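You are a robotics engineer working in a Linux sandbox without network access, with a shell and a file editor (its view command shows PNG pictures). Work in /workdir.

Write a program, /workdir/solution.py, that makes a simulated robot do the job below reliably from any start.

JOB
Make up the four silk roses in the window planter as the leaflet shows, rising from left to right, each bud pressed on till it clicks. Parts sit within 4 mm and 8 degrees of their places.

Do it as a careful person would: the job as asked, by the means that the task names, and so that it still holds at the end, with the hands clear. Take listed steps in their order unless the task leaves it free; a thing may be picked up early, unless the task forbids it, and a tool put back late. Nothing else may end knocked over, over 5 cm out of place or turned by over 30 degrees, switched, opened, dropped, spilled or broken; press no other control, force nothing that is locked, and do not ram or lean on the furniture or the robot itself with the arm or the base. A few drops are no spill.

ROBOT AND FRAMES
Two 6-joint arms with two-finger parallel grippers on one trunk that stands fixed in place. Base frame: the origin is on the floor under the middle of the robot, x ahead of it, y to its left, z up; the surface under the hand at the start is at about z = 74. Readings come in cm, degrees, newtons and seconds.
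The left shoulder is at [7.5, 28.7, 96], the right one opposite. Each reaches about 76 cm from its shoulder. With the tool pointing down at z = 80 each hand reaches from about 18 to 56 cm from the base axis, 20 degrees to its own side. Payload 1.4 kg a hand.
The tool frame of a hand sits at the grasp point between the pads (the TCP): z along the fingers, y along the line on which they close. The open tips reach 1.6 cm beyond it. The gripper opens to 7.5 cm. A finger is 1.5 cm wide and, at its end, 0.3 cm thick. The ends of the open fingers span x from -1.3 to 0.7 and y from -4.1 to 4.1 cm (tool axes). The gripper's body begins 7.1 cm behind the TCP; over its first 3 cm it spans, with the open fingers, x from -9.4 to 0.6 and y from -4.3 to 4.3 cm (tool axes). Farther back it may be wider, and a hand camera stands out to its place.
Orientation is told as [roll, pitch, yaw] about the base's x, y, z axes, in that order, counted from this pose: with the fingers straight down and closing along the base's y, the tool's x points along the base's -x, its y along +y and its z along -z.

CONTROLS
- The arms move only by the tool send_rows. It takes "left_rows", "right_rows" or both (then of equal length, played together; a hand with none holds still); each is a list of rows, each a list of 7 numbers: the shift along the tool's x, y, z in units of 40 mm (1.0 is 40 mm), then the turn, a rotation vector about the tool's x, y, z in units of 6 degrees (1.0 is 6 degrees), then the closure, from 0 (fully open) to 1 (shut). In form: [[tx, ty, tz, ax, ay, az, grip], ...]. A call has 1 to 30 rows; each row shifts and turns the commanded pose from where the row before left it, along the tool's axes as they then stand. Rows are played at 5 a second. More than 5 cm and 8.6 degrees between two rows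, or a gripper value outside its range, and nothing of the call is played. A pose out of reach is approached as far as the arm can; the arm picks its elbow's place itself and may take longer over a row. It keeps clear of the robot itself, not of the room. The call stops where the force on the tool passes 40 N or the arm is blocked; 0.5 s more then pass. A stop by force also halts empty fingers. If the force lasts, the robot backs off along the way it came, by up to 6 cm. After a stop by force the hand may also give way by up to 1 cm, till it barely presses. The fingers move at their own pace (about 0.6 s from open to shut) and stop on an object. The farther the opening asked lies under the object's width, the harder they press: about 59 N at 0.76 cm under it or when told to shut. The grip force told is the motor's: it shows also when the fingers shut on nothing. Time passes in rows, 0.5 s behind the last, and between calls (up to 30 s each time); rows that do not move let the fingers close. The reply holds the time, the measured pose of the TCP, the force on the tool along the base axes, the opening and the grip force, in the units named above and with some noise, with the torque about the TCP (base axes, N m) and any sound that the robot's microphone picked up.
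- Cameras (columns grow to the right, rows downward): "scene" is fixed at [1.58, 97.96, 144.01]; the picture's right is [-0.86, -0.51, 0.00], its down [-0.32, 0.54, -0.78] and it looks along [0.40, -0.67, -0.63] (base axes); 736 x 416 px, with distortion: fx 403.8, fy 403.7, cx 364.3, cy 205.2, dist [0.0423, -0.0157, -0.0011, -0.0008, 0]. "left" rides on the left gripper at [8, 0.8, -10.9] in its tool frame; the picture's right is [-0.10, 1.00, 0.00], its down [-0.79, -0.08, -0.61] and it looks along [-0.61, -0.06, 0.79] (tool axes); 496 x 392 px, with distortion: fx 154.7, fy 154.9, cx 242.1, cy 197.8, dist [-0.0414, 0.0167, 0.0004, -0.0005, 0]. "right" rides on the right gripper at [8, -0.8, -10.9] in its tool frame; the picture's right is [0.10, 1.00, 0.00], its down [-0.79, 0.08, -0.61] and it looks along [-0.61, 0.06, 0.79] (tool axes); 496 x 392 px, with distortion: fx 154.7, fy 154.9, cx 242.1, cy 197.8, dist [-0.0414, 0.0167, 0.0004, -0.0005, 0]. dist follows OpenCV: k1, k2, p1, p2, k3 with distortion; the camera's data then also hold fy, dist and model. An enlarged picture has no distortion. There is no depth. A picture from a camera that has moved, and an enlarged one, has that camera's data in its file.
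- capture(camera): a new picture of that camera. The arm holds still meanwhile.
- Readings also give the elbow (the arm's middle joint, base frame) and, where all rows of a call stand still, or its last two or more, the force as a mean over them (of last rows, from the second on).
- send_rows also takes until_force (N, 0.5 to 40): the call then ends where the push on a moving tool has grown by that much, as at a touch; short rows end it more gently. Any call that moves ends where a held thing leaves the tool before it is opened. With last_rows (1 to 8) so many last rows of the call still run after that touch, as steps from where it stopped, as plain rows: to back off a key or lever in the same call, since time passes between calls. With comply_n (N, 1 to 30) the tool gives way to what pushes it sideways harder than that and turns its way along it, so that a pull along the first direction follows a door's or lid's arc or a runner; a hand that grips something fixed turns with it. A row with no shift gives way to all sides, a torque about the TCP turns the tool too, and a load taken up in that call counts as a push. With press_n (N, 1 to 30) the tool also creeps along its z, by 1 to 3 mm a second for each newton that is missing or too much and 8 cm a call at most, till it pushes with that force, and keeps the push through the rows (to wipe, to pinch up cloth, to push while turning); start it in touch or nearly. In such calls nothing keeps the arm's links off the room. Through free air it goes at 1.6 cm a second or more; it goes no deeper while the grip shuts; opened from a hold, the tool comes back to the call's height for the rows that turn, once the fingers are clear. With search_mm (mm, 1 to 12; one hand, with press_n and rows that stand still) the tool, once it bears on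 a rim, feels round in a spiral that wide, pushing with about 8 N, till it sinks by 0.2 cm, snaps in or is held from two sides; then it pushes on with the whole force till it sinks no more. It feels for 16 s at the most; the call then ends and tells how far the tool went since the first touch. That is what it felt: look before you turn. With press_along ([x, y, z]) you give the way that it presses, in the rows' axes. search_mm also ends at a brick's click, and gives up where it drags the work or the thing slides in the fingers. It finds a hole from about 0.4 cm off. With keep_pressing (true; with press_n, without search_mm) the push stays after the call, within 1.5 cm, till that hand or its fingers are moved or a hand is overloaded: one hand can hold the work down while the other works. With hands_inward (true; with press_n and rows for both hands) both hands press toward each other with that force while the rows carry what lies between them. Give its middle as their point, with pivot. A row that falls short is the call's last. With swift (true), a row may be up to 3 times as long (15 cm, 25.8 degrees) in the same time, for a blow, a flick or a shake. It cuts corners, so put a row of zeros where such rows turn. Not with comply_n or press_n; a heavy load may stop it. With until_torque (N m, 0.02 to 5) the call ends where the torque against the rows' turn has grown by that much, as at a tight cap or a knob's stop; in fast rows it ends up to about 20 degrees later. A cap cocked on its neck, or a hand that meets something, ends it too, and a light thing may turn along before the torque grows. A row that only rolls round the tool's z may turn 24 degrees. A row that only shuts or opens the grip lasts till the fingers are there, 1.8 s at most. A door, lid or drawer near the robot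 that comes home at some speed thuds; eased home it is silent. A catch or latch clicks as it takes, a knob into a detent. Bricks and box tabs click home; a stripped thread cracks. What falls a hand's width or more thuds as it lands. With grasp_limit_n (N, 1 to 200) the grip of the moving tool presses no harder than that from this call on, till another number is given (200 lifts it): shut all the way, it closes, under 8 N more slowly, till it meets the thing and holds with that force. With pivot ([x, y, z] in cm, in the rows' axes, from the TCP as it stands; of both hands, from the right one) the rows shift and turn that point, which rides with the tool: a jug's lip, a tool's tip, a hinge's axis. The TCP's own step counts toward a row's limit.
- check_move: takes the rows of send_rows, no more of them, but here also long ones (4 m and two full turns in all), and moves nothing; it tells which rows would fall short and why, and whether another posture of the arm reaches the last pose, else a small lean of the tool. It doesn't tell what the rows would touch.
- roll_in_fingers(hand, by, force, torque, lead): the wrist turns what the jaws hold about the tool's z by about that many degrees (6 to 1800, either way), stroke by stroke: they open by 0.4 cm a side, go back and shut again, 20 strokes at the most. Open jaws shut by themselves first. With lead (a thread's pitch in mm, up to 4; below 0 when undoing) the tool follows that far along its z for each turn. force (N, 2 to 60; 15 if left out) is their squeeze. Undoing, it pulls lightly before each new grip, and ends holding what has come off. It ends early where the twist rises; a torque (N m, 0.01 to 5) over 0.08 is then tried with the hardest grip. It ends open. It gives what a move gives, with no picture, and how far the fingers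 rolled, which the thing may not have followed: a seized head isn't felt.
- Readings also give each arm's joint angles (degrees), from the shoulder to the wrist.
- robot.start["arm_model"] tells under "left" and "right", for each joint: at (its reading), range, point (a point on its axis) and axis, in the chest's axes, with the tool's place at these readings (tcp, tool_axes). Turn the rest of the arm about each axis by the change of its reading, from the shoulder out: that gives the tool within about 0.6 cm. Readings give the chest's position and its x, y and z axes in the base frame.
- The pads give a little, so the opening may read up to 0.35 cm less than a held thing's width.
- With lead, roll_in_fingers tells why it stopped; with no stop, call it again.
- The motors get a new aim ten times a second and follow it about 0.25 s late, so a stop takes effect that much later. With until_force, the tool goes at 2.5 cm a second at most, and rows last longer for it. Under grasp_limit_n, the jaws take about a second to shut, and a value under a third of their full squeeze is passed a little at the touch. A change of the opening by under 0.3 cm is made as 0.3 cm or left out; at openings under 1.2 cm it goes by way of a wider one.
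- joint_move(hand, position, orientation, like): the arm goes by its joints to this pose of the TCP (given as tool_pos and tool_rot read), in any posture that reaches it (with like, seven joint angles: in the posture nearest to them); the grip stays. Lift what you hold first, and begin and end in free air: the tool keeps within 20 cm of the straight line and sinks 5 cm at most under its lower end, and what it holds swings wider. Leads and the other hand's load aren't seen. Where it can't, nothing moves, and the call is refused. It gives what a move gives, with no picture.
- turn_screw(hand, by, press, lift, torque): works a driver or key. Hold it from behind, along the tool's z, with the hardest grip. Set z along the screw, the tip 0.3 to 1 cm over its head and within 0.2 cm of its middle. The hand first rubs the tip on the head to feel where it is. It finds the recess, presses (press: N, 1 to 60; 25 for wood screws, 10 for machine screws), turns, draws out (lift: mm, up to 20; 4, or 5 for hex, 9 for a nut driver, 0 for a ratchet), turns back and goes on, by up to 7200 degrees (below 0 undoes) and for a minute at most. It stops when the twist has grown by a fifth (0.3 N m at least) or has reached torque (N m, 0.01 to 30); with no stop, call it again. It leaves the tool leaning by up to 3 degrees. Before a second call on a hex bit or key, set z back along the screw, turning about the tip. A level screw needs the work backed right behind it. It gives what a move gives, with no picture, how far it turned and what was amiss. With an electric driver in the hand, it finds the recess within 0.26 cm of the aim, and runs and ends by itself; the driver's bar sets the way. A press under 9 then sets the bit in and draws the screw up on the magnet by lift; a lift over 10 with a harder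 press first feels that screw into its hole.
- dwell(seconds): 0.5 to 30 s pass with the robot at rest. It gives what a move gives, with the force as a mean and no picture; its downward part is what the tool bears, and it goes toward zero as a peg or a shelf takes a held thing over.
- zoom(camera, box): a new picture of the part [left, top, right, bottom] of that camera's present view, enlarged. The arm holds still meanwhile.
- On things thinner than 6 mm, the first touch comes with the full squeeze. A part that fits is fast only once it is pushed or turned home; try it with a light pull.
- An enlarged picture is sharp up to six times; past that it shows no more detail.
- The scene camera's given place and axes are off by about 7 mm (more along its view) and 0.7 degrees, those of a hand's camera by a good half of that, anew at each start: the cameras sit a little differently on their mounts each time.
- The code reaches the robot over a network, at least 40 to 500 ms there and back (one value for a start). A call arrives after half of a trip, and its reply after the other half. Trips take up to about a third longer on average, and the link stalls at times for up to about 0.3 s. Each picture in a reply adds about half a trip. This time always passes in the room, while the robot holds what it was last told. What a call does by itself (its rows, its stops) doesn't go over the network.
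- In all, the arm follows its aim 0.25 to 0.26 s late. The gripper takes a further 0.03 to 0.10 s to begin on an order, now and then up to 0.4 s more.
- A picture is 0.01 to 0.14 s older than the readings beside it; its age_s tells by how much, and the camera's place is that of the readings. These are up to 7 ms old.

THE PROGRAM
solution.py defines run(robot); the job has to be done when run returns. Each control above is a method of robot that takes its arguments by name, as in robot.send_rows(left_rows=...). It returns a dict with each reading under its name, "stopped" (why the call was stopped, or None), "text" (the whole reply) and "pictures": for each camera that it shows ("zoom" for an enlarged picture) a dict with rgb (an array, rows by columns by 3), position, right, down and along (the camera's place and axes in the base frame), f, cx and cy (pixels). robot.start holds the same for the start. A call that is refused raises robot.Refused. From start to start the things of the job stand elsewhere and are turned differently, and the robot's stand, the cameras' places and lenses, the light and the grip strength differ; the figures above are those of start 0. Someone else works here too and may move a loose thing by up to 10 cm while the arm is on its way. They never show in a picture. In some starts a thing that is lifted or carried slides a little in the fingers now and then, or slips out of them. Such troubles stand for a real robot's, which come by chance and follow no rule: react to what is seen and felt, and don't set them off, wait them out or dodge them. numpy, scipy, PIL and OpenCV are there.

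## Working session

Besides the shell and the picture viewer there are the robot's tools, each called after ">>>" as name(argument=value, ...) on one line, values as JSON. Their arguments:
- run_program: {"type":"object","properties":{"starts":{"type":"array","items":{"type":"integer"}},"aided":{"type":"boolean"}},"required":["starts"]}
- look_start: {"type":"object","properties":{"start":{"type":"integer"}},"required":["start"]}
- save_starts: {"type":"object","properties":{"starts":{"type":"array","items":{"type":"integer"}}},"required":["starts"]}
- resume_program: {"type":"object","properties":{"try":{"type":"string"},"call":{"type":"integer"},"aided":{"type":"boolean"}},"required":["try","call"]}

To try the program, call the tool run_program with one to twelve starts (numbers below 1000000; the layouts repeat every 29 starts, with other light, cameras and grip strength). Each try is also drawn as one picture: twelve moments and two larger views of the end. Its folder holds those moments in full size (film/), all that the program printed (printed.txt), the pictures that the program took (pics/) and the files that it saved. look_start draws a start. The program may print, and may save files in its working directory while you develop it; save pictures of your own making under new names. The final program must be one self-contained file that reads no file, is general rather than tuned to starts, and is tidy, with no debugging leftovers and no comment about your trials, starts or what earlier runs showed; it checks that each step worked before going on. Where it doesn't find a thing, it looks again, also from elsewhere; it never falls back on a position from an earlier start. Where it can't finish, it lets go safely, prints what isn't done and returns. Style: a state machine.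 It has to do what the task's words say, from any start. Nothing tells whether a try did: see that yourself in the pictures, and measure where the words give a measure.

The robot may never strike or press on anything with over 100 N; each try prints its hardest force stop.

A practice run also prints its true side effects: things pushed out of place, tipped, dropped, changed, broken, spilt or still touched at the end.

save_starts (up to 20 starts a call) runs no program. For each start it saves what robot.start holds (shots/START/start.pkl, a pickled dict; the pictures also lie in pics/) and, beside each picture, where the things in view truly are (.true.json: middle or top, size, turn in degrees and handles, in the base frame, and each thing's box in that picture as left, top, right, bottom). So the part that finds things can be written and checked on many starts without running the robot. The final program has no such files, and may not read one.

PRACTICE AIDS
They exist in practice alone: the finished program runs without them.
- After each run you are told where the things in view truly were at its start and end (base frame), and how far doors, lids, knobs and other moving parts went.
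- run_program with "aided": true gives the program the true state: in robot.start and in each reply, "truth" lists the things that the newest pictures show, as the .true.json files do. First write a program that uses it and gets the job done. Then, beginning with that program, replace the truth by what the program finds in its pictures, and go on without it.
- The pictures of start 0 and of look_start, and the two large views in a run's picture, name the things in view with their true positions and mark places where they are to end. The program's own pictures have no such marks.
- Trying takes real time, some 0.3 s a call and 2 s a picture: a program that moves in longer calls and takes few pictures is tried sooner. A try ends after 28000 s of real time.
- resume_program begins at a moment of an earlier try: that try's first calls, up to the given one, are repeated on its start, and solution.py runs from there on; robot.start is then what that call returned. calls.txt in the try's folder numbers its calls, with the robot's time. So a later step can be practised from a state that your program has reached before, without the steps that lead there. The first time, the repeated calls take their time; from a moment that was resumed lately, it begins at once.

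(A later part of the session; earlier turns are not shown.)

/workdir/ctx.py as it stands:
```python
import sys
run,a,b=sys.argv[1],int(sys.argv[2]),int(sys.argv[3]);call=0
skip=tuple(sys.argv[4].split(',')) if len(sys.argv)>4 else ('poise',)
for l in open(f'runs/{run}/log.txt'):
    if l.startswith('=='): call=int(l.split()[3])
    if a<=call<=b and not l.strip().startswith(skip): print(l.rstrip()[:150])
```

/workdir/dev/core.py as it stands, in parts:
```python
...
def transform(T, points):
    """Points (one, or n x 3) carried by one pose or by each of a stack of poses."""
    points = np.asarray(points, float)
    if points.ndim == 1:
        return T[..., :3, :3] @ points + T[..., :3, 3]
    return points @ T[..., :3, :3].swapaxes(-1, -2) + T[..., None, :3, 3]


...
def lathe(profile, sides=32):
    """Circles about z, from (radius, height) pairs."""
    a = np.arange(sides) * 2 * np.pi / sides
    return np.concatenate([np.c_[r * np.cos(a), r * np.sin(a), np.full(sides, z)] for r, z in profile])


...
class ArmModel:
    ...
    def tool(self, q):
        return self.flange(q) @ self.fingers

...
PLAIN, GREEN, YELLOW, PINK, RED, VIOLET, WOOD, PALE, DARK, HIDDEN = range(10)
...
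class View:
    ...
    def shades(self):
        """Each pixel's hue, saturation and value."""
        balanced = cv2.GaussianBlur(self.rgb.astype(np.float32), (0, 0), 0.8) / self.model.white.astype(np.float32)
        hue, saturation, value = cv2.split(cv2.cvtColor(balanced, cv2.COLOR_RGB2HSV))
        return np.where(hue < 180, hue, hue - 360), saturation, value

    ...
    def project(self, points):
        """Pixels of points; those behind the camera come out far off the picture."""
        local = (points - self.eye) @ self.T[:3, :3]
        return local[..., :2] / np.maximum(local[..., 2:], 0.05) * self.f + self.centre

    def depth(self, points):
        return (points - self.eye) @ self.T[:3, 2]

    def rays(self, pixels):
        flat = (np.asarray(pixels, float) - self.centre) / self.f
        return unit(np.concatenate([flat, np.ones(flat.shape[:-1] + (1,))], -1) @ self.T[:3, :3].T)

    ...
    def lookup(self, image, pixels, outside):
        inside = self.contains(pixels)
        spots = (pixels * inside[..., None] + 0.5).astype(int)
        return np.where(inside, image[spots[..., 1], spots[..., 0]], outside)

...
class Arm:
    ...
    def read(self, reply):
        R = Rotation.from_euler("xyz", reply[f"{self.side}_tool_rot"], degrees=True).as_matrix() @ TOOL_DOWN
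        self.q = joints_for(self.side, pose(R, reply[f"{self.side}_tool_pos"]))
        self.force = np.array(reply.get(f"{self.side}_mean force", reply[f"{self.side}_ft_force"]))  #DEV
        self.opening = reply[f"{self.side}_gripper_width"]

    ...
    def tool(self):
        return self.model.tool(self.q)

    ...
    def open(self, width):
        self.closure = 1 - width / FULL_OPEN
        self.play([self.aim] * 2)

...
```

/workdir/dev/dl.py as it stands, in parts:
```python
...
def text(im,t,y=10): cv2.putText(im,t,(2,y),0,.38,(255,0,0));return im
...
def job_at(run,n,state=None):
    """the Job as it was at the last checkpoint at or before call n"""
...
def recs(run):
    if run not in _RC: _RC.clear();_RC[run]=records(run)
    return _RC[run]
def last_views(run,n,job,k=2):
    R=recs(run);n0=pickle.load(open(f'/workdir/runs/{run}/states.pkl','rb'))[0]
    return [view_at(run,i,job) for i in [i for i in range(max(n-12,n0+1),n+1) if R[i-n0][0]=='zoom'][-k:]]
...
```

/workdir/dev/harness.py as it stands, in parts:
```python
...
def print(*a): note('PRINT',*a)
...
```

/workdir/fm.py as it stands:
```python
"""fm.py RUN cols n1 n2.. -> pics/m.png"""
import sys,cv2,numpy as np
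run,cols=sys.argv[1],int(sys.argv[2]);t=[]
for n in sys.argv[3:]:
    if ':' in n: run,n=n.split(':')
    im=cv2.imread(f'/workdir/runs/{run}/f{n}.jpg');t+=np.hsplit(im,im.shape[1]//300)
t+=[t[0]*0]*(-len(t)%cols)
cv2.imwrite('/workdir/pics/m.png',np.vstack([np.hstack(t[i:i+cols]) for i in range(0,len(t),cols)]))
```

```bash
cd /workdir && python fm.py 017_start22 6 226 227 230 235 237 246 248 250 253; cat > dev/st_calyx.py <<'E'
import sys,glob,re
for f in sorted(glob.glob(f'/workdir/runs/{sys.argv[1]}*/log.txt')):
    on=False;row=[]
    for l in open(f):
        l=l.strip()
        if l.startswith('choose'):
            if row: print(' '.join(row))
            on=sys.argv[2] in l;row=[f.split('/')[3][9:], 't'+l.split('tilt')[1].split()[0].split('.')[0]] if on else []
        elif on:
            if l.startswith('== PICK'): row.append('@'+l.split()[3])
            if l.startswith('gripped'): row.append('g'+l.split()[1])
            if l.startswith('hold'): row.append('h'+str([round(float(x)) for x in l.split('[')[1].split(']')[0].split()]).replace(' ',''))
            if l.startswith('measure'): row.append(l.split()[1][2:]+l.split()[-1][:-1])
            if l.startswith('sits'): row.append('S')
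            if l.startswith('PRINT'): row.append('!'+l[6:11])
E
python dev/st_calyx.py 017 calyx | grep " g" | cut -c1-200
```

```text
22 t0 @83 g3.34 .94#24 h[0,-1,0]
22 t0 @108 g3.13 .84#32 h[-1,0,1]
22 t0 @376 g3.28 .94#208 h[-5,1,4] .89#212 h[-1,1,1] .80#223 S
22 t0 @407 g3.32 .67#230 h[-25,12,-31] .74#234 h[-2,-7,0] .75#241 h[-2,-3,0] S !check S !check S !check S !check
22 t0 @541 g3.34 .71#273 h[0,0,0] .74#277 h[0,0,0] .84#288 S
22 t0 @568 g3.34 .93#294 h[0,-1,1]
27 t0 @401 g3.30 .95#218 h[0,0,1] .87#222 h[0,0,0] .77#233 S
27 t0 @434 g3.33 .95#239 h[0,0,0] .93#243 h[-1,0,0] .83#254 S
27 t0 @463 g3.33 .79#260 h[0,1,-1] .77#264 h[0,-1,0] !threa !aim:  !aim:  !set_d
27 t0 @539 g3.30 .74#294 h[0,1,0] .74#298 h[0,-1,-1] .79#309 S
27 t39 @569 g3.33 .87#315 h[0,0,0] .74#319 h[0,0,-1] .82#330 S
28 t0 @323 g3.33 .94#191 h[0,0,0] .92#195 h[0,0,0] .78#206 S
28 t0 @351 g3.33 .72#212 h[1,0,0] .91#216 h[0,0,0] .81#227 S
28 t0 @403 g3.33 .93#241 h[0,0,0] .76#245 h[2,0,1] .69#256 S
28 t0 @591 g3.18 .94#303 h[0,0,1] .93#307 h[0,-1,0] !aim:  .90#315 h[0,0,0] !aim:  .93#323 h[-1,0,0] !aim: 
28 t0 @643 g3.33 .93#334 h[-1,0,0] .91#338 h[0,0,0] .81#349 S
3 t0 @325 g3.33 .68#192 h[0,1,-3] .94#196 h[-1,-2,-2] .79#207 S
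3 t0 @419 g3.31 .93#234 h[0,0,0] !aim:  .87#243 h[0,0,0] .81#254 S
3 t0 @531 g3.33 .95#282 h[1,1,-1]
3 t0 @555 g3.33 .94#289 h[0,0,0] .96#293 h[0,-1,0] .80#304 S
3 t0 @583 g3.33 .95#311 h[0,0,0] !carry !recov
3 t49 @626 g3.22 .94#321 h[4,-4,-4] .71#325 h[1,0,-1] .66#336 S
34 t67 @327 g3.27 .64#193 h[2,-2,-3] .81#197 h[1,-2,-1] .78#208 S
34 t0 @355 g3.33 .94#214 h[-1,0,1] .88#218 h[0,0,0] .75#229 S
34 t0 @385 g3.32 .94#235 h[0,0,0] .96#239 h[0,0,0] .85#250 S
34 t0 @415 g3.31 .77#256 h[-1,0,0] .95#260 h[0,1,0] .80#271 S
36 t0 @342 g3.31 .94#205 h[0,0,1] .92#209 h[0,0,0] .81#220 S
36 t0 @371 g3.31 .95#226 h[1,0,0] .93#230 h[0,0,0] .82#241 S
36 t43 @398 g3.15 .88#247 h[0,0,0] .91#251 h[1,1,-1] .80#262 S
36 t59 @427 g2.56 !pick:
36 t51 @451 g3.31 .90#275 h[0,1,0] !set_d
36 t0 @483 g3.34 .95#285 h[0,0,1] .89#289 h[0,0,0] .81#300 S
38 t0 @327 g3.33 .95#193 h[-1,-1,1] .91#197 h[0,0,0] .74#208 S
38 t0 @355 g3.33 .94#215 h[0,0,0] .93#219 h[0,-1,0] .80#230 S
38 t0 @387 g3.30 .70#236 h[0,0,0] .90#240 h[0,0,0] .82#251 S
38 t0 @415 g3.33 .95#257 h[1,-1,1] !aim:  !aim:  .94#271 h[0,-1,0] !threa !set_d
38 t51 @499 g2.98 .85#288 h[-2,-18,-15] !carry !carry !carry
38 t0 @535 g3.30 .91#304 h[0,0,1] .95#308 h[0,-1,0] .80#319 S
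39 t0 @345 g3.32 .95#195 h[0,0,0] !aim:  .91#204 h[0,0,0] .83#215 S
39 t0 @384 g3.32 .87#221 h[0,0,0] .90#225 h[0,0,0] .81#236 S
39 t0 @414 g3.31 .95#243 h[0,0,0] .81#247 h[0,0,0] .77#258 S
39 t0 @448 g3.32 .78#264 h[0,1,1] .69#269 h[-14,3,-12] .78#280 S
41 t55 @341 g3.21 .92#200 h[3,-5,0] .90#204 h[2,0,1] .75#215 S
41 t0 @370 g3.32 .95#221 h[-1,0,0] .92#225 h[0,0,0] .74#236 S
41 t0 @399 g3.30 .95#242 h[0,0,-2] .90#246 h[0,0,0] .82#257 S
41 t0 @426 g3.32 .92#263 h[0,0,0] .94#267 h[0,0,0] !aim:  .94#275 h[-1,-1,0] .70#286 S
42 t0 @355 g3.21 .72#204 h[3,8,-2] .91#208 h[3,-10,-5] .87#215 h[0,-1,-1] .78#226 S
42 t0 @392 g3.32 .71#233 h[-4,13,7] .74#237 h[-1,-5,-2] .81#248 S
42 t0 @445 g3.33 .95#261 h[0,0,-1] .93#265 h[0,0,0] S !check .61#282 S
42 t0 @482 g3.32 .94#288 h[0,1,1]
42 t0 @501 g3.33 .94#295 h[0,0,0] .91#299 h[0,0,0] .81#310 S
43 t0 @716 g3.27 .94#250 h[-3,0,1] .92#254 h[-1,-1,0] .77#265 S
43 t0 @747 g3.33 .94#271 h[0,0,1] .87#275 h[0,0,0] .66#286 S
43 t0 @802 g3.33 .93#299 h[0,-1,-2] .93#303 h[-1,0,0] .70#314 S
43 t0 @828 g3.33 .95#320 h[0,-1,0] .87#324 h[0,0,0] .73#335 S
8 t0 @361 g3.32 .95#215 h[0,0,-1] .88#219 h[0,0,0] .79#230 S
8 t0 @392 g3.32 .71#237 h[-14,21,-18] .68#241 h[0,-3,-1] !threa .77#251 h[1,-11,6] .79#258 h[1,-3,3] .80#269 S
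8 t0 @443 g3.30 !pick:
8 t0 @472 g3.32 .95#282 h[2,-1,0] .87#286 h[1,0,0] .66#297 S
```

View /workdir/pics/m.png

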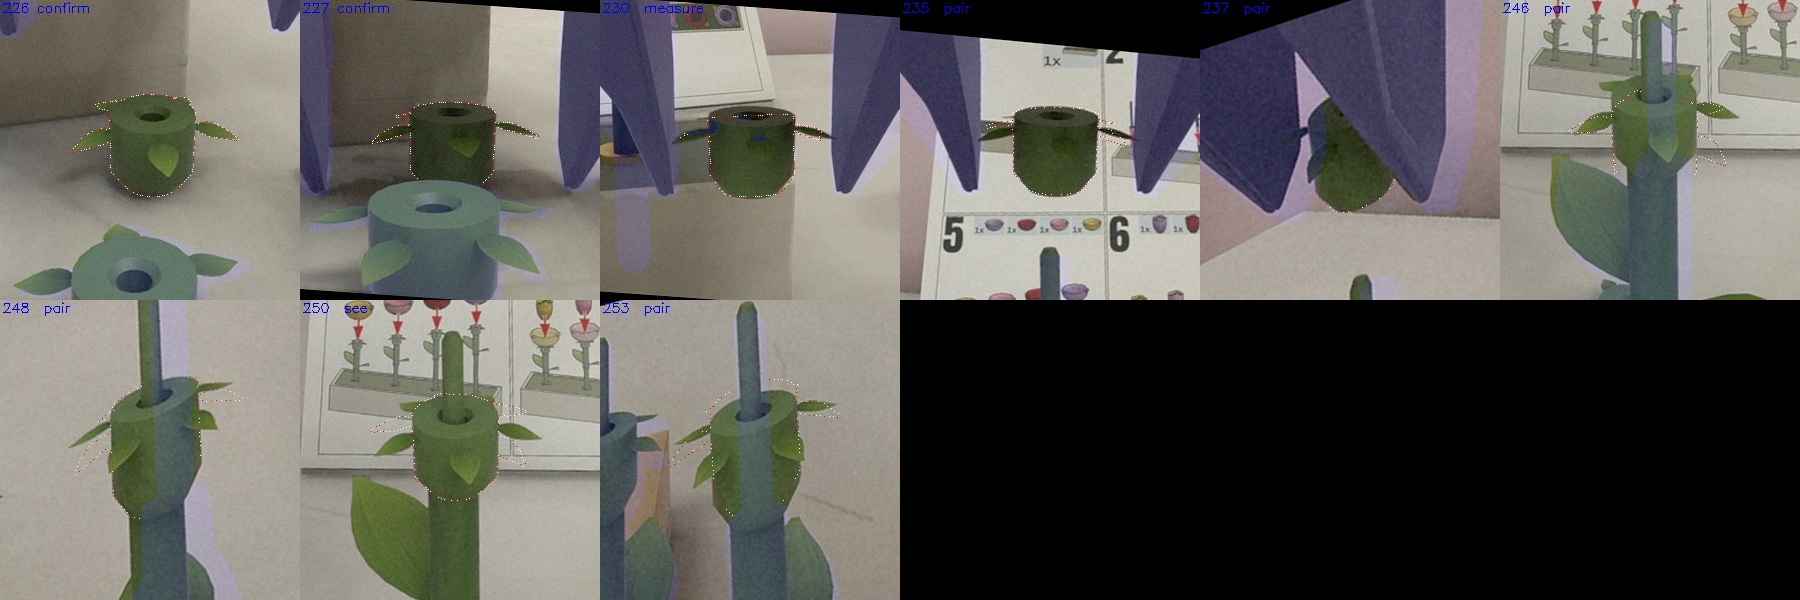

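```bash
cd /workdir && grep -B1 "no longer where" runs/017*/log.txt | grep -E "confirm|planter there" | sed 's/runs.017_start//;s/.log.txt-/ /' | cut -c1-90; grep -B2 "doesn't show in the hand" runs/017*/log.txt | grep see | sed 's/runs.017_start//;s/.log.txt-/ /' | cut -c1-90
```

```text
28 confirm <0.00 0.0/3.9 d0.30 #231> [0. 0. 0.]
28 confirm <0.00 0.0/5.5 d0.30 #259> [0. 0. 0.]
28 confirm <0.00 0.0/1.7 d0.30 #266> [0. 0. 0.]
28 confirm <0.00 0.0/5.4 d0.30 #272> [0. 0. 0.]
28 confirm <0.00 0.0/5.6 d0.30 #279> [0. 0. 0.]
28 confirm <0.00 0.0/12.7 d0.30 #287> [0. 0. 0.]
28 confirm <0.00 0.0/13.0 d0.30 #294> [0. 0. 0.]
28 confirm <0.00 0.0/5.3 d0.30 #458> [0. 0. 0.]
28 confirm <0.24 2.1/8.2 d0.20 #465> [-0.18 -0.04 -0.03]
3 confirm <0.11 1.5/12.3 d0.19 #211> [ 0.07 -0.03  0.01]
3 confirm <0.03 0.3/10.5 d0.23 #218> [-0.01 -0.04  0.  ]
3 confirm <0.00 0.0/14.7 d0.30 #224> [0. 0. 0.]
3 confirm <0.48 6.8/13.7 d0.16 #258> [ 0.01 -0.14  0.  ]
3 confirm <0.00 0.0/7.5 d0.30 #265> [0. 0. 0.]
3 confirm <0.44 5.9/12.8 d0.18 #272> [ 0.03 -0.09  0.01]
38 confirm <0.33 1.9/5.2 d0.20 #416> [-0.31 -0.17 -0.06]
41 confirm <0.00 0.0/16.0 d0.30 #169> [0. 0. 0.]
41 confirm <0.00 0.0/3.7 d0.30 #375> [0. 0. 0.]
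41 confirm <0.00 0.0/5.6 d0.30 #382> [0. 0. 0.]
42 confirm <0.00 0.0/6.1 d0.30 #252> [0. 0. 0.]
43 confirm <0.07 1.2/16.0 d0.24 #191> [0.59 0.1  0.11]
43 confirm <0.00 0.0/6.7 d0.30 #290> [0. 0. 0.]
43 confirm <0.00 0.0/11.9 d0.30 #451> [0. 0. 0.]
43 planter there <0.10 0.7/6.2 d0.15 #469>
27  see <0.90 8.3/8.7 d0.12 #274> [-0.03  0.01  0.02]
27  see <0.17 0.2/0.5 d0.15 #275> [-0.35  0.02  0.32]
27  see <0.88 8.0/8.6 d0.12 #281> [-0.04  0.01  0.01]
27  see <0.00 0.0/0.0 d0.15 #282> [0. 0. 0.]
3  see <0.89 8.7/9.3 d0.12 #236> [ 0.08 -0.02  0.09]
3  see <0.00 0.0/0.5 d0.15 #237> [0. 0. 0.]
36  see <0.96 14.2/14.3 d0.14 #25> [-0.01  0.01 -0.02]
36  see <0.34 0.5/1.0 d0.15 #26> [-0.22  0.02  0.1 ]
38  see <0.93 8.5/8.6 d0.13 #259> [-0.07 -0.12  0.04]
38  see <0.00 0.0/0.9 d0.15 #260> [0. 0. 0.]
38  see <0.93 8.4/8.5 d0.13 #264> [-0.03 -0.04  0.03]
38  see <0.07 0.1/0.6 d0.15 #265> [0.22 0.09 0.18]
39  see <0.93 9.6/9.8 d0.12 #197> [-0.05 -0.01  0.02]
39  see <0.00 0.0/3.9 d0.15 #198> [0. 0. 0.]
```

```bash
cd /workdir && python fm.py 017_start28 6 231 259 266 287 458 465 017_start3:211 017_start3:218 017_start3:224 017_start3:258 017_start38:416 017_start41:169 017_start41:375 017_start42:252 017_start43:191 017_start43:290 017_start43:451 017_start43:469 017_start27:260 017_start28:212 017_start3:192 017_start34:256 017_start38:236 017_start39:198
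```

```text
(no output)
```

View /workdir/pics/m.png

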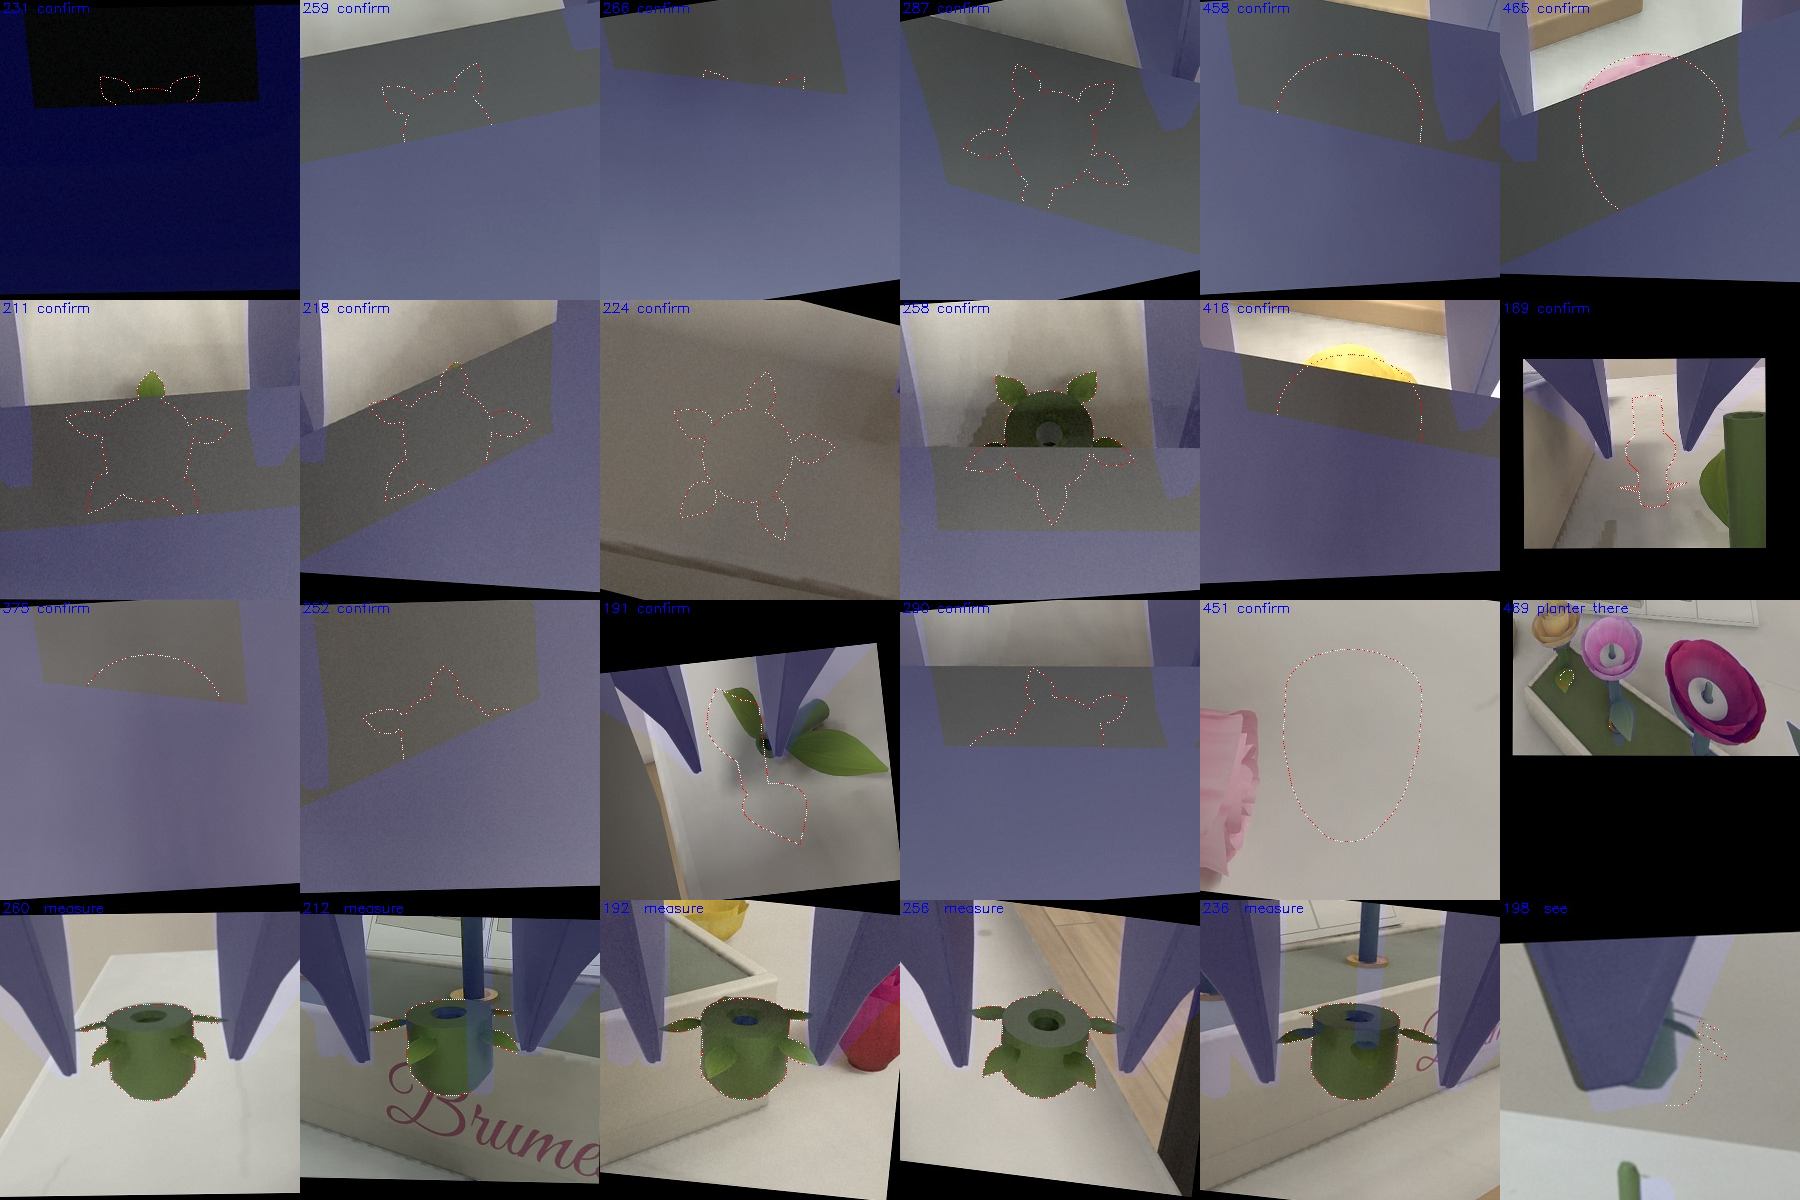

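```bash
cd /workdir/dev && cat > t_deck.py <<'E'
from dl import *
rows=[];ims=[]
for s in (28,3,38,41,42,43):
    run=f'017_start{s}';L=open(f'../runs/{run}/log.txt').read().split('\n')
    for i,l in enumerate(L):
        if 'no longer where' in l and 'pick' in l:
            n=int(L[i+1].split()[3]);j=job_at(run,n,'RECOVER')
            if j.trail[0]>24: continue
            for v in last_views(run,n,j,2):
                im=v.rgb[...,::-1].copy()
                for (x,z),c in (((15.5,85),(0,0,255)),):
                    P=np.c_[np.full(400,x),np.linspace(-42.4,42.4,400),np.full(400,z)];P=P[v.depth(P)>0.5]
                    for p in v.project(P):
                        if abs(p).max()<2000: cv2.circle(im,tuple(int(a) for a in p),2,c,-1)
                ims.append(text(cv2.resize(im,(300,237)),f'{s} {n} {v.eye.round(1)}'))
ims=ims[:36];ims+=[ims[0]*0]*(-len(ims)%6)
cv2.imwrite('../pics/m.png',np.vstack([np.hstack(ims[i:i+6]) for i in range(0,len(ims),6)]))
E
python t_deck.py
```

```text
(no output)
```

View /workdir/pics/m.png

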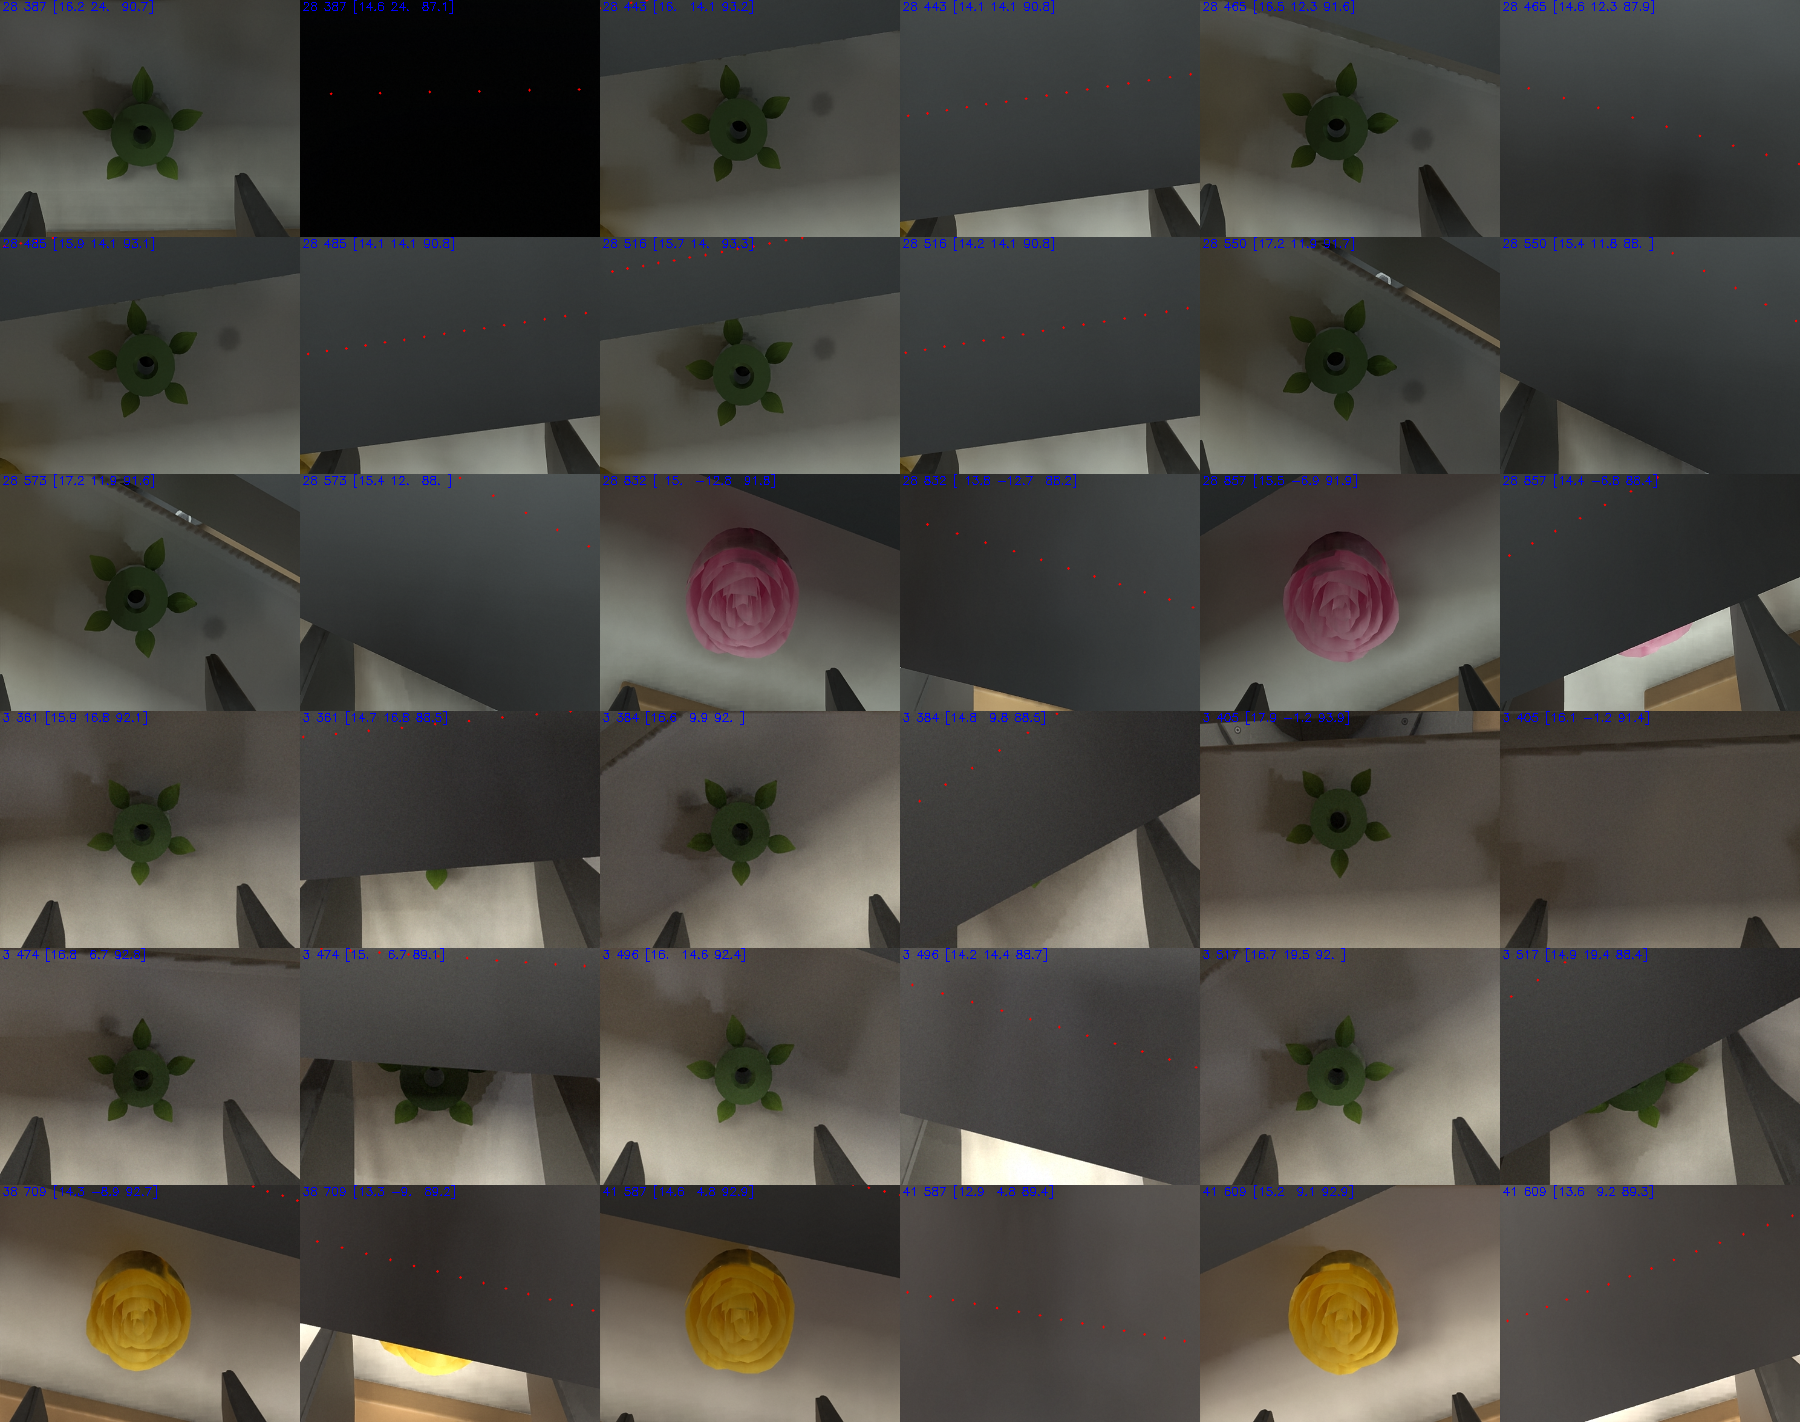

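```bash
cd /workdir/dev && cat > t_deck2.py <<'E'
from dl import *
O=[(28,443,0,150,53),(28,443,1,150,202),(28,485,0,150,60),(28,485,1,150,197),(28,550,1,150,200),(28,857,1,150,167),(28,832,0,200,37),(3,361,1,150,157),(3,384,1,150,165),(3,474,1,150,120),(3,496,1,150,202),(38,709,0,200,45),(38,709,1,150,171),(41,587,0,150,61),(41,609,1,200,200)]
D={}
for s,n,k,x,y in O:
    run=f'017_start{s}';j=job_at(run,n,'RECOVER');v=last_views(run,n,j,2)[k];d=v.rays(np.array([x,y])*v.size[0]/300)
    base=v.model.flaws[0][:3,3]
    print(s,v.model.side,v.eye,'slope',round(-d[0]/d[2],3),'x at 85,86,87',[round(float(v.eye[0]+d[0]/d[2]*(z-v.eye[2])),2) for z in (85,86,87)],'base',base, recs(run)[0][2]['chest position'])
E
python t_deck2.py; cat > t_face.py <<'E'
from dl import *
for s,c in ((27,463),(28,351),(3,325),(34,415),(38,387),(22,407),(22,541),(8,392),(42,392),(42,355),(39,448)):
    run=f'017_start{s}';L=open(f'../runs/{run}/log.txt').read().split('\n');n=next(int(l.split()[3]) for l in L if l.startswith('== CARRY') and int(l.split()[3])>c)
    j=job_at(run,n,'CARRY');v=last_views(run,n,j,1)[0];h,sa,va=v.shades();T=v.tool@j.arm.hold
    P=transform(T,lathe([(0.6,1.6),(0.75,1.6)]));px=v.project(P);f=lambda a:np.percentile(v.lookup(a,px,0),[10,50,90])
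    bg=(v.labels==PLAIN)&(h>72)&(h<160)
    print(s,'h',f(h).round(),'s',f(sa),'v',f(va).round(),'| greenish bg share',round(float(bg.mean()),2),'s',np.percentile(sa[bg],[50,90]),'v',np.percentile(va[bg],[10,50]).round(),'table v',np.median(va[v.labels==PLAIN]).round())
E
python t_face.py
```

```text
28 left [16.01 14.13 93.23] slope 0.033 x at 85,86,87 [16.29, 16.25, 16.22] base [-1.13  0.56  0.1 ] [-0.0, -0.0, 96.01]
28 left [14.13 14.06 90.8 ] slope 0.446 x at 85,86,87 [16.71, 16.27, 15.82] base [-1.13  0.56  0.1 ] [-0.0, -0.0, 96.01]
28 left [15.94 14.09 93.09] slope 0.05 x at 85,86,87 [16.35, 16.3, 16.25] base [-1.13  0.56  0.1 ] [-0.0, -0.0, 96.01]
28 left [14.11 14.1  90.79] slope 0.441 x at 85,86,87 [16.66, 16.22, 15.78] base [-1.13  0.56  0.1 ] [-0.0, -0.0, 96.01]
28 left [15.39 11.84 88.01] slope 0.401 x at 85,86,87 [16.6, 16.2, 15.8] base [-1.13  0.56  0.1 ] [-0.0, -0.0, 96.01]
28 left [14.39 -6.85 88.39] slope 0.694 x at 85,86,87 [16.75, 16.05, 15.36] base [-1.13  0.56  0.1 ] [-0.0, -0.0, 96.01]
28 left [ 14.97 -12.83  91.77] slope 0.218 x at 85,86,87 [16.45, 16.23, 16.01] base [-1.13  0.56  0.1 ] [-0.0, -0.0, 96.01]
3 left [14.69 16.78 88.51] slope 0.526 x at 85,86,87 [16.53, 16.01, 15.48] base [ 1.51 -0.53 -0.44] [0.0, 0.01, 96.0]
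3 left [14.79  9.76 88.49] slope 0.475 x at 85,86,87 [16.45, 15.97, 15.5] base [ 1.51 -0.53 -0.44] [0.0, 0.01, 96.0]
3 left [15.01  6.71 89.12] slope 0.323 x at 85,86,87 [16.34, 16.02, 15.7] base [ 1.51 -0.53 -0.44] [0.0, 0.01, 96.0]
3 left [14.17 14.45 88.69] slope 0.64 x at 85,86,87 [16.53, 15.89, 15.25] base [ 1.51 -0.53 -0.44] [0.0, 0.01, 96.0]
38 left [14.26 -8.85 92.72] slope 0.251 x at 85,86,87 [16.2, 15.95, 15.7] base [-2.02 -0.56  0.09] [-0.01, -0.01, 96.01]
38 left [13.33 -8.97 89.18] slope 0.729 x at 85,86,87 [16.38, 15.65, 14.92] base [-2.02 -0.56  0.09] [-0.01, -0.01, 96.01]
41 left [14.57  4.85 92.89] slope 0.245 x at 85,86,87 [16.49, 16.25, 16.01] base [-0.53  0.24  0.26] [0.01, 0.01, 95.99]
41 left [13.55  9.24 89.27] slope 0.795 x at 85,86,87 [16.95, 16.15, 15.36] base [-0.53  0.24  0.26] [0.01, 0.01, 95.99]
27 h [118. 124. 130.] s [0.18 0.19 0.21] v [58. 60. 63.] | greenish bg share 0.02 s [0.17 0.2 ] v [58. 64.] table v 174.0
28 h [ 94.  98. 100.] s [0.34 0.36 0.39] v [37. 39. 43.] | greenish bg share 0.1 s [0.07 0.09] v [52. 58.] table v 80.0
3 h [57. 84. 92.] s [0.18 0.34 0.42] v [31. 40. 58.] | greenish bg share 0.12 s [0.02 0.13] v [ 61. 138.] table v 131.0
34 h [110. 117. 125.] s [0.11 0.14 0.17] v [58. 59. 61.] | greenish bg share 0.06 s [0.11 0.17] v [58. 63.] table v 151.0
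38 h [81. 88. 91.] s [0.25 0.28 0.31] v [36. 43. 47.] | greenish bg share 0.11 s [0.06 0.07] v [80. 92.] table v 106.0
22 h [56. 66. 80.] s [0.21 0.24 0.56] v [10. 34. 37.] | greenish bg share 0.08 s [0.02 0.13] v [ 50. 168.] table v 120.0
22 h [71. 79. 85.] s [0.23 0.29 0.33] v [32. 36. 40.] | greenish bg share 0.09 s [0.05 0.1 ] v [64. 78.] table v 95.0
8 h [88. 93. 97.] s [0.32 0.34 0.62] v [17. 37. 49.] | greenish bg share 0.14 s [0.07 0.11] v [56. 64.] table v 93.0
42 h [86. 89. 92.] s [0.36 0.39 0.63] v [20. 41. 44.] | greenish bg share 0.17 s [0.03 0.11] v [54. 77.] table v 82.0
42 h [ 98. 107. 116.] s [0.13 0.17 0.24] v [40. 52. 58.] | greenish bg share 0.07 s [0.01 0.17] v [ 52. 139.] table v 127.0
39 h [104. 112. 121.] s [0.16 0.18 0.29] v [44. 58. 67.] | greenish bg share 0.01 s [0.01 0.17] v [ 62. 129.] table v 134.0
```

```bash
cd /workdir && python ctx.py 017_start27 474 540 poise,planter,viewp,best,closer | cut -c1-130; echo; python ctx.py 017_start38 449 500 poise,planter,viewp,best,closer | cut -c1-130
```

```text
== CARRY call 474 t 1014 cpu 186 done 10
carry True [46.47 16.68 89.34] [0. 0. 1.] [-18.21  14.27 109.81  19.27   0.82   4.49]
== AIM call 478 t 1030 cpu 187 done 10
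 see <0.78 8.0/9.8 d0.12 #262> [-0.02  0.    0.03]
 see <0.73 4.8/6.0 d0.15 #263> [-0.21  0.24 -0.06]
 measure <0.77 8.0/9.9 4.8/6.1 d0.03 #264>
hold [ 0.15 -0.86 -0.08] at [0.29 0.09 0.69] 3.33
 pair <0.76 8.0/10.0 d0.12 #265> <0.96 12.1/12.1 d0.13 #266> [-0.01  0.01  0.  ] [0.01 0.07 0.02] sight [ 11.9   -5.14 -12.56]
 pair <0.72 4.8/6.1 d0.14 #267> <0.93 9.6/9.8 d0.15 #268> [-0.21  0.24 -0.06] [-0.21  0.18 -0.06] sight [ 21.16  15.16 -15.57]
 offset [ 0.11  0.02 -0.08] res 0.00
aim off [ 0.08 -0.08 -0.05] 0.91
== THREAD call 483 t 1040 cpu 187 done 10
thread -0.70 [ 0.65 -0.22  0.7 ] [ 1.2 -0.2  2.2]
 tremble [ 0.53 -0.21  0.71] [ 2.  -0.2  2.4]
thread -1.30 [ 0.86 -0.2   0.92] [ 0.2 -0.6  3.6]
 tremble [ 0.41 -0.1   0.41] [ 1.5 -0.7  1.3]
thread -2.20 [ 0.95 -0.33  1.21] [-0.8  0.1  4.3]
 tremble [ 0.88 -0.35  1.24] [-0.2 -1.4  2.4]
PRINT thread: the calyx is caught 2.4 cm above its seat
== RECOVER call 489 t 1054 cpu 187 done 10
== CARRY call 494 t 1058 cpu 187 done 10
carry True [46.47 16.68 89.34] [0. 0. 1.] [-18.3   14.89 108.67  20.64   0.59   4.53]
== AIM call 499 t 1075 cpu 188 done 10
slipped 0.00 0.00 <0.72 8.1/10.7 d0.18 #272>
slipped 0.00 24.00 <0.90 8.2/8.7 d0.15 #273>
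 see <0.90 8.3/8.7 d0.12 #274> [-0.03  0.01  0.02]
 see <0.17 0.2/0.5 d0.15 #275> [-0.35  0.02  0.32]
PRINT aim: the calyx doesn't show in the hand
== RECOVER call 501 t 1075 cpu 189 done 10
== CARRY call 505 t 1077 cpu 189 done 10
carry True [46.47 16.68 89.34] [0. 0. 1.] [-18.3   14.89 108.67  20.64   0.59   4.53]
== AIM call 510 t 1095 cpu 189 done 10
slipped 0.00 0.00 <0.70 7.7/10.5 d0.18 #279>
slipped 0.00 24.00 <0.88 7.9/8.5 d0.16 #280>
 see <0.88 8.0/8.6 d0.12 #281> [-0.04  0.01  0.01]
 see <0.00 0.0/0.0 d0.15 #282> [0. 0. 0.]
PRINT aim: the calyx doesn't show in the hand
== RECOVER call 512 t 1095 cpu 190 done 10
== CARRY call 516 t 1097 cpu 190 done 10
carry False [33.19  3.   74.  ] [0. 0. 1.] [-50.93  30.21 127.83  -7.62 -22.13 -29.76]
== SET_DOWN call 518 t 1108 cpu 193 done 10
down -0.30 0.07 [-0.4 -0.2  0.5]
down -0.60 0.36 [-1.3  0.6  5.2]
down -0.90 0.65 [-3.3  1.7  7.6]
confirm <0.48 5.5/10.9 d0.19 #285> [ 0.24 -0.19  0.02]
PRINT set_down: the calyx has not stayed as it was set down
== RECOVER call 526 t 1121 cpu 193 done 10
== SEARCH call 530 t 1123 cpu 193 done 10
found calyx [33.36  2.68 74.87] 39.45 <0.73 5.9/6.0 8.7/11.5 5.8/7.4 6.8/11.9 d0.03 #288>
== CHOOSE call 539 t 1147 cpu 197 done 10
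choose calyx [30.88 -2.68 74.73] tilt 0.00 left 2.90
== PICK call 539 t 1147 cpu 198 done 10
confirm <0.94 10.6/10.8 d0.16 #290> [ 0.02 -0.06 -0.04]
confirm <0.90 10.3/10.9 d0.16 #291> [ 0.09 -0.   -0.02]
confirm <0.69 7.9/10.9 d0.18 #292> [ 0.01 -0.01 -0.01]
at grasp [ 0.22  0.01 -0.06]
gripped 3.30 [0.18 0.13 0.04]
 see <0.74 7.7/10.0 d0.13 #293> [ 0.03  0.03 -0.02]
 measure <0.74 7.8/10.1 d0.13 #294>
hold [-0.1   1.19  0.17] at [ 0.27 -0.12  0.87] 3.30

== CARRY call 450 t 923 cpu 96 done 11
carry True [39.7  13.47 91.29] [0. 0. 1.] [-34.59  20.89  93.53  65.6   -6.85 104.19]
== AIM call 455 t 944 cpu 99 done 11
 see <0.92 8.4/8.6 d0.13 #269> [-0.08 -0.09  0.04]
 see <0.67 1.0/1.0 d0.15 #270> [-0.24  0.02  0.14]
 measure <0.94 8.6/8.8 1.0/1.0 d0.02 #271>
hold [-0.37 -0.58 -0.43] at [ 0.01 -0.07  0.59] 3.33
 pair <0.93 8.5/8.7 d0.13 #272> <0.45 4.7/10.0 d0.15 #273> [-0.   -0.   -0.01] [ 0.09 -0.16  0.  ] sight [ -4.59  -3.3  -20.71]
 pair <0.67 1.0/1.0 d0.15 #274> <0.91 10.8/11.4 d0.14 #275> [-0.24  0.02  0.14] [-0.28 -0.01  0.05] sight [ -2.76  37.32 -16.73]
 offset [-0.01 -0.22 -0.04] res 0.04
aim off [ 0.05 -0.1   0.18] 0.79
== THREAD call 460 t 955 cpu 99 done 11
thread -0.70 [ 0.48 -0.18  0.48] [ 0.9 -1.2  3. ]
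 tremble [ 0.06 -0.07 -0.17] [-0.3  0.1  0. ]
thread -1.30 [ 0.3  -0.12  0.34] [ 1.7 -1.9  5. ]
thread -2.20 [ 0.6  -0.05  0.82] [ 1.5 -1.7  4.6]
 tremble [ 0.43 -0.2   0.81] [ 0.5 -0.8  2.1]
thread -3.70 [ 0.87 -0.05  2.1 ] [-1.1 -1.4 10.1]
 tremble [ 0.79 -0.08  2.06] [-1.4  0.2  6.6]
PRINT thread: the calyx is caught 1.8 cm above its seat
== RECOVER call 467 t 972 cpu 99 done 11
== CARRY call 472 t 976 cpu 99 done 11
carry False [39.1   1.5  74.08] [0. 0. 1.] [-48.54  53.45  80.88  49.46  -7.67  85.21]
== SET_DOWN call 474 t 1004 cpu 118 done 11
down -0.30 0.04 [-1.1  0.5  2.4]
down -0.60 0.33 [-1.6  1.7  3.5]
down -0.90 0.61 [-2.3  1.4  4.3]
confirm <0.16 2.2/13.3 d0.17 #278> [-0.07  0.21  0.  ]
PRINT set_down: the calyx has not stayed as it was set down
== RECOVER call 482 t 1016 cpu 118 done 11
== SEARCH call 486 t 1019 cpu 118 done 11
found calyx [39.47  2.41 74.93] 51.54 <0.75 10.3/12.4 6.1/6.3 0.9/5.6 5.9/6.2 d0.03 #281>
== CHOOSE call 499 t 1059 cpu 122 done 11
choose calyx [39.47  2.41 74.93] tilt 51.54 right 4.44
== PICK call 499 t 1059 cpu 123 done 11
confirm <0.72 6.6/8.8 d0.17 #283> [-0.32  0.12  0.05]
confirm <0.83 8.3/9.5 d0.17 #284> [0.05 0.02 0.03]
confirm <0.92 10.2/10.6 d0.17 #285> [-0.1   0.07 -0.01]
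at grasp [ 0.16  0.07 -0.08]
gripped 2.98 [-0.06 -0.09  0.17]
slipped 0.00 0.00 <0.85 6.9/7.6 d0.18 #286>
 see <0.85 6.9/7.6 d0.13 #287> [ 0.   -0.01  0.03]
 measure <0.85 6.9/7.6 d0.13 #288>
hold [ -1.68 -18.02 -15.37] at [-0.55 -0.23  0.96] 2.98
```

```bash
cd /workdir && python ctx.py 017_start39 930 1070 poise,planter,viewp,best,closer,see,pair,measure,confirm,== | cut -c1-150; grep -c SOUND runs/017_start39/log.txt; grep SOUND runs/017_start39/log.txt | head -5
```

```text
 offset [-0.04 -0.07  0.21] res 0.01
sits [-0.04 -0.07  0.21] None
choose pink bud [33.32 -4.6  75.3 ] tilt 91.24 right 11.64
at grasp [-0.24 -0.03 -0.05]
gripped 3.05 [-0.25  0.11 -0.01]
hold [ 1.07 -1.16 -2.26] at [ 0.31 -0.03  1.25] 3.05
carry True [53.65 15.09 89.59] [0. 0. 1.] [43.07 46.78 69.37  1.19 -0.18  2.12]
hold [ 0.63 -1.35 -0.26] at [0.31 0.04 1.23] 3.04
 offset [-0.14  0.02  0.21] res 0.02
aim off [-0.18  0.17  0.09] 1.40
thread -0.70 [0.29 0.14 0.66] [-0.5  0.2  2.3]
 tremble [-0.07 -0.15 -0.01] [ 0.  -0.1  0.6]
thread -1.40 [ 0.03 -0.1   0.08] [-1.5 -2.3  0.5]
press 6 [ 0.02 -0.1  -0.55] [-0.6 -0.4  7.5] 3.04
STOP time: 1994.0
left_tool_pos: [43.94, 23.73, 102.64]
left_tool_rot: [0.5, -50.8, -67.5]
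left_ft_force: [0.2, 0.9, 0.8]
left_wrist_torque: [0.01, -0.01, -0.02]
left_gripper_width: 7.46
left_finger_force: 0.0
left_joint angles: [-5.1, 9.3, 0.0, 91.3, 58.6, 42.5, -
PRINT press: the right arm was stopped: stopped in row 4 (right hand): the arm was blocked; the commanded pose is now the measured one
carry True [53.65 15.09 89.59] [0. 0. 1.] [42.73 47.58 66.93  4.15 -1.24  2.23]
hold [0.24 0.52 0.51] at [0.29 0.05 1.21] 3.04
 offset [-0.3   0.17  0.22] res 0.01
aim off [-0.21  0.24  0.46] 1.04
thread -0.70 [-0.1  -0.03 -0.16] [0.2 0.9 1.6]
thread -1.40 [0.05 0.01 0.13] [-0.2  1.5  1.6]
press 6 [-0.02 -0.04 -0.5 ] [-1.5 -0.9  7.6] 3.04
STOP time: 2037.7
left_tool_pos: [45.26, 27.7, 104.71]
left_tool_rot: [1.2, -23.4, 27.9]
left_ft_force: [0.3, -0.1, 0.8]
left_wrist_torque: [0.02, 0.03, 0.02]
left_gripper_width: 7.46
left_finger_force: 0.0
left_joint angles: [5.9, 19.8, 0.0, 65.7, 75.3, 103.8, 31.
PRINT press: the right arm was stopped: stopped in row 4 (right hand): the arm was blocked; the commanded pose is now the measured one
carry True [53.65 15.09 89.59] [0. 0. 1.] [42.69 47.3  67.93  2.88 -1.49  1.7 ]
hold [ 0.01 -0.1  -0.14] at [0.29 0.06 1.22] 3.04
 offset [-0.38 -0.2   0.26] res 0.02
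aim off [-0.43 -0.01  0.72] 0.45
hold [ 0.39 -0.02 -0.07] at [0.32 0.1  1.27] 3.04
 offset [-0.5  -0.06  0.24] res 0.02
aim off [-0.18  0.32  0.26] 0.25
thread -0.70 [0.15 0.34 0.62] [-0.5 -1.   1.4]
 tremble [-0.02 -0.06  0.1 ] [ 0.2  1.4 -0.3]
thread -1.40 [0.06 0.07 0.15] [ 0.2 -1.   2.2]
press 6 [-0.07  0.03 -0.59] [1.  0.  5.7] 3.04
STOP time: 2097.0
left_tool_pos: [50.19, 26.84, 100.96]
left_tool_rot: [0.0, -44.4, 18.2]
left_ft_force: [0.8, -0.2, 0.5]
left_wrist_torque: [0.01, -0.01, -0.02]
left_gripper_width: 7.46
left_finger_force: 0.1
left_joint angles: [9.2, 9.9, 0.0, 95.1, 34.1, 108.8, 2
PRINT press: the right arm was stopped: stopped in row 4 (right hand): the arm was blocked; the commanded pose is now the measured one
carry False [33.19 13.5  74.  ] [0. 0. 1.] [ 66.16  43.28 116.79 -35.52  30.25  23.38]
down -0.30 0.44 [-0.9 -2.1  1.6]
down -0.60 0.75 [-1.  -2.4  3.3]
choose pink bud [33.32 13.79 76.03] tilt 1.21 left 3.00
at grasp [-0.19 -0.1   0.06]
gripped 3.06 [ 0.19 -0.04 -0.17]
hold [-0.57  0.36  0.01] at [-0.22  0.08  1.44] 3.06
carry True [53.65 15.09 89.59] [0. 0. 1.] [-17.48  25.16  89.4   27.17   0.62   1.62]
hold [-0.44  0.21  0.7 ] at [-0.2  -0.02  1.46] 3.06
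 offset [-0.28 -0.12  0.12] res 0.02
aim off [-0.12  0.04  0.12] 0.71
thread -0.70 [0.16 0.   0.19] [-0.6  0.9  1.5]
thread -1.40 [ 0.14 -0.01  0.1 ] [0.4 0.6 0.3]
press 6 [-0.    0.13 -0.4 ] [-3.8  1.   5. ] 3.06
press 9 [-0.12 -0.01 -0.49] [-0.4  0.1  9. ] 3.06
press 12 [-0.27  0.04 -0.67] [-4.   1.2 11.5] 3.06
press 15 [-0.28 -0.02 -0.75] [-2.3  0.3 14.7] 3.06
SOUND heard: snap
press 18 [-0.44  0.08 -0.94] [ 1.3 -0.5 17.8] 3.06
twist <0.95 20.5/21.1 d0.13 #581> 0.10 [ 1.  0.  0.  0.  0.  0.  2. 28. 28. 28.  2.  1.  0.  0.  0.  0.  0.  1.]
 offset [ 0.01 -0.    0.19] res 0.00
sits [ 0.01 -0.    0.19] None
PRINT All four roses are made up.
END done 20 t 2216.30 cpu 185.20
4
SOUND heard: snap
SOUND heard: snap
SOUND heard: snap
SOUND heard: snap
```

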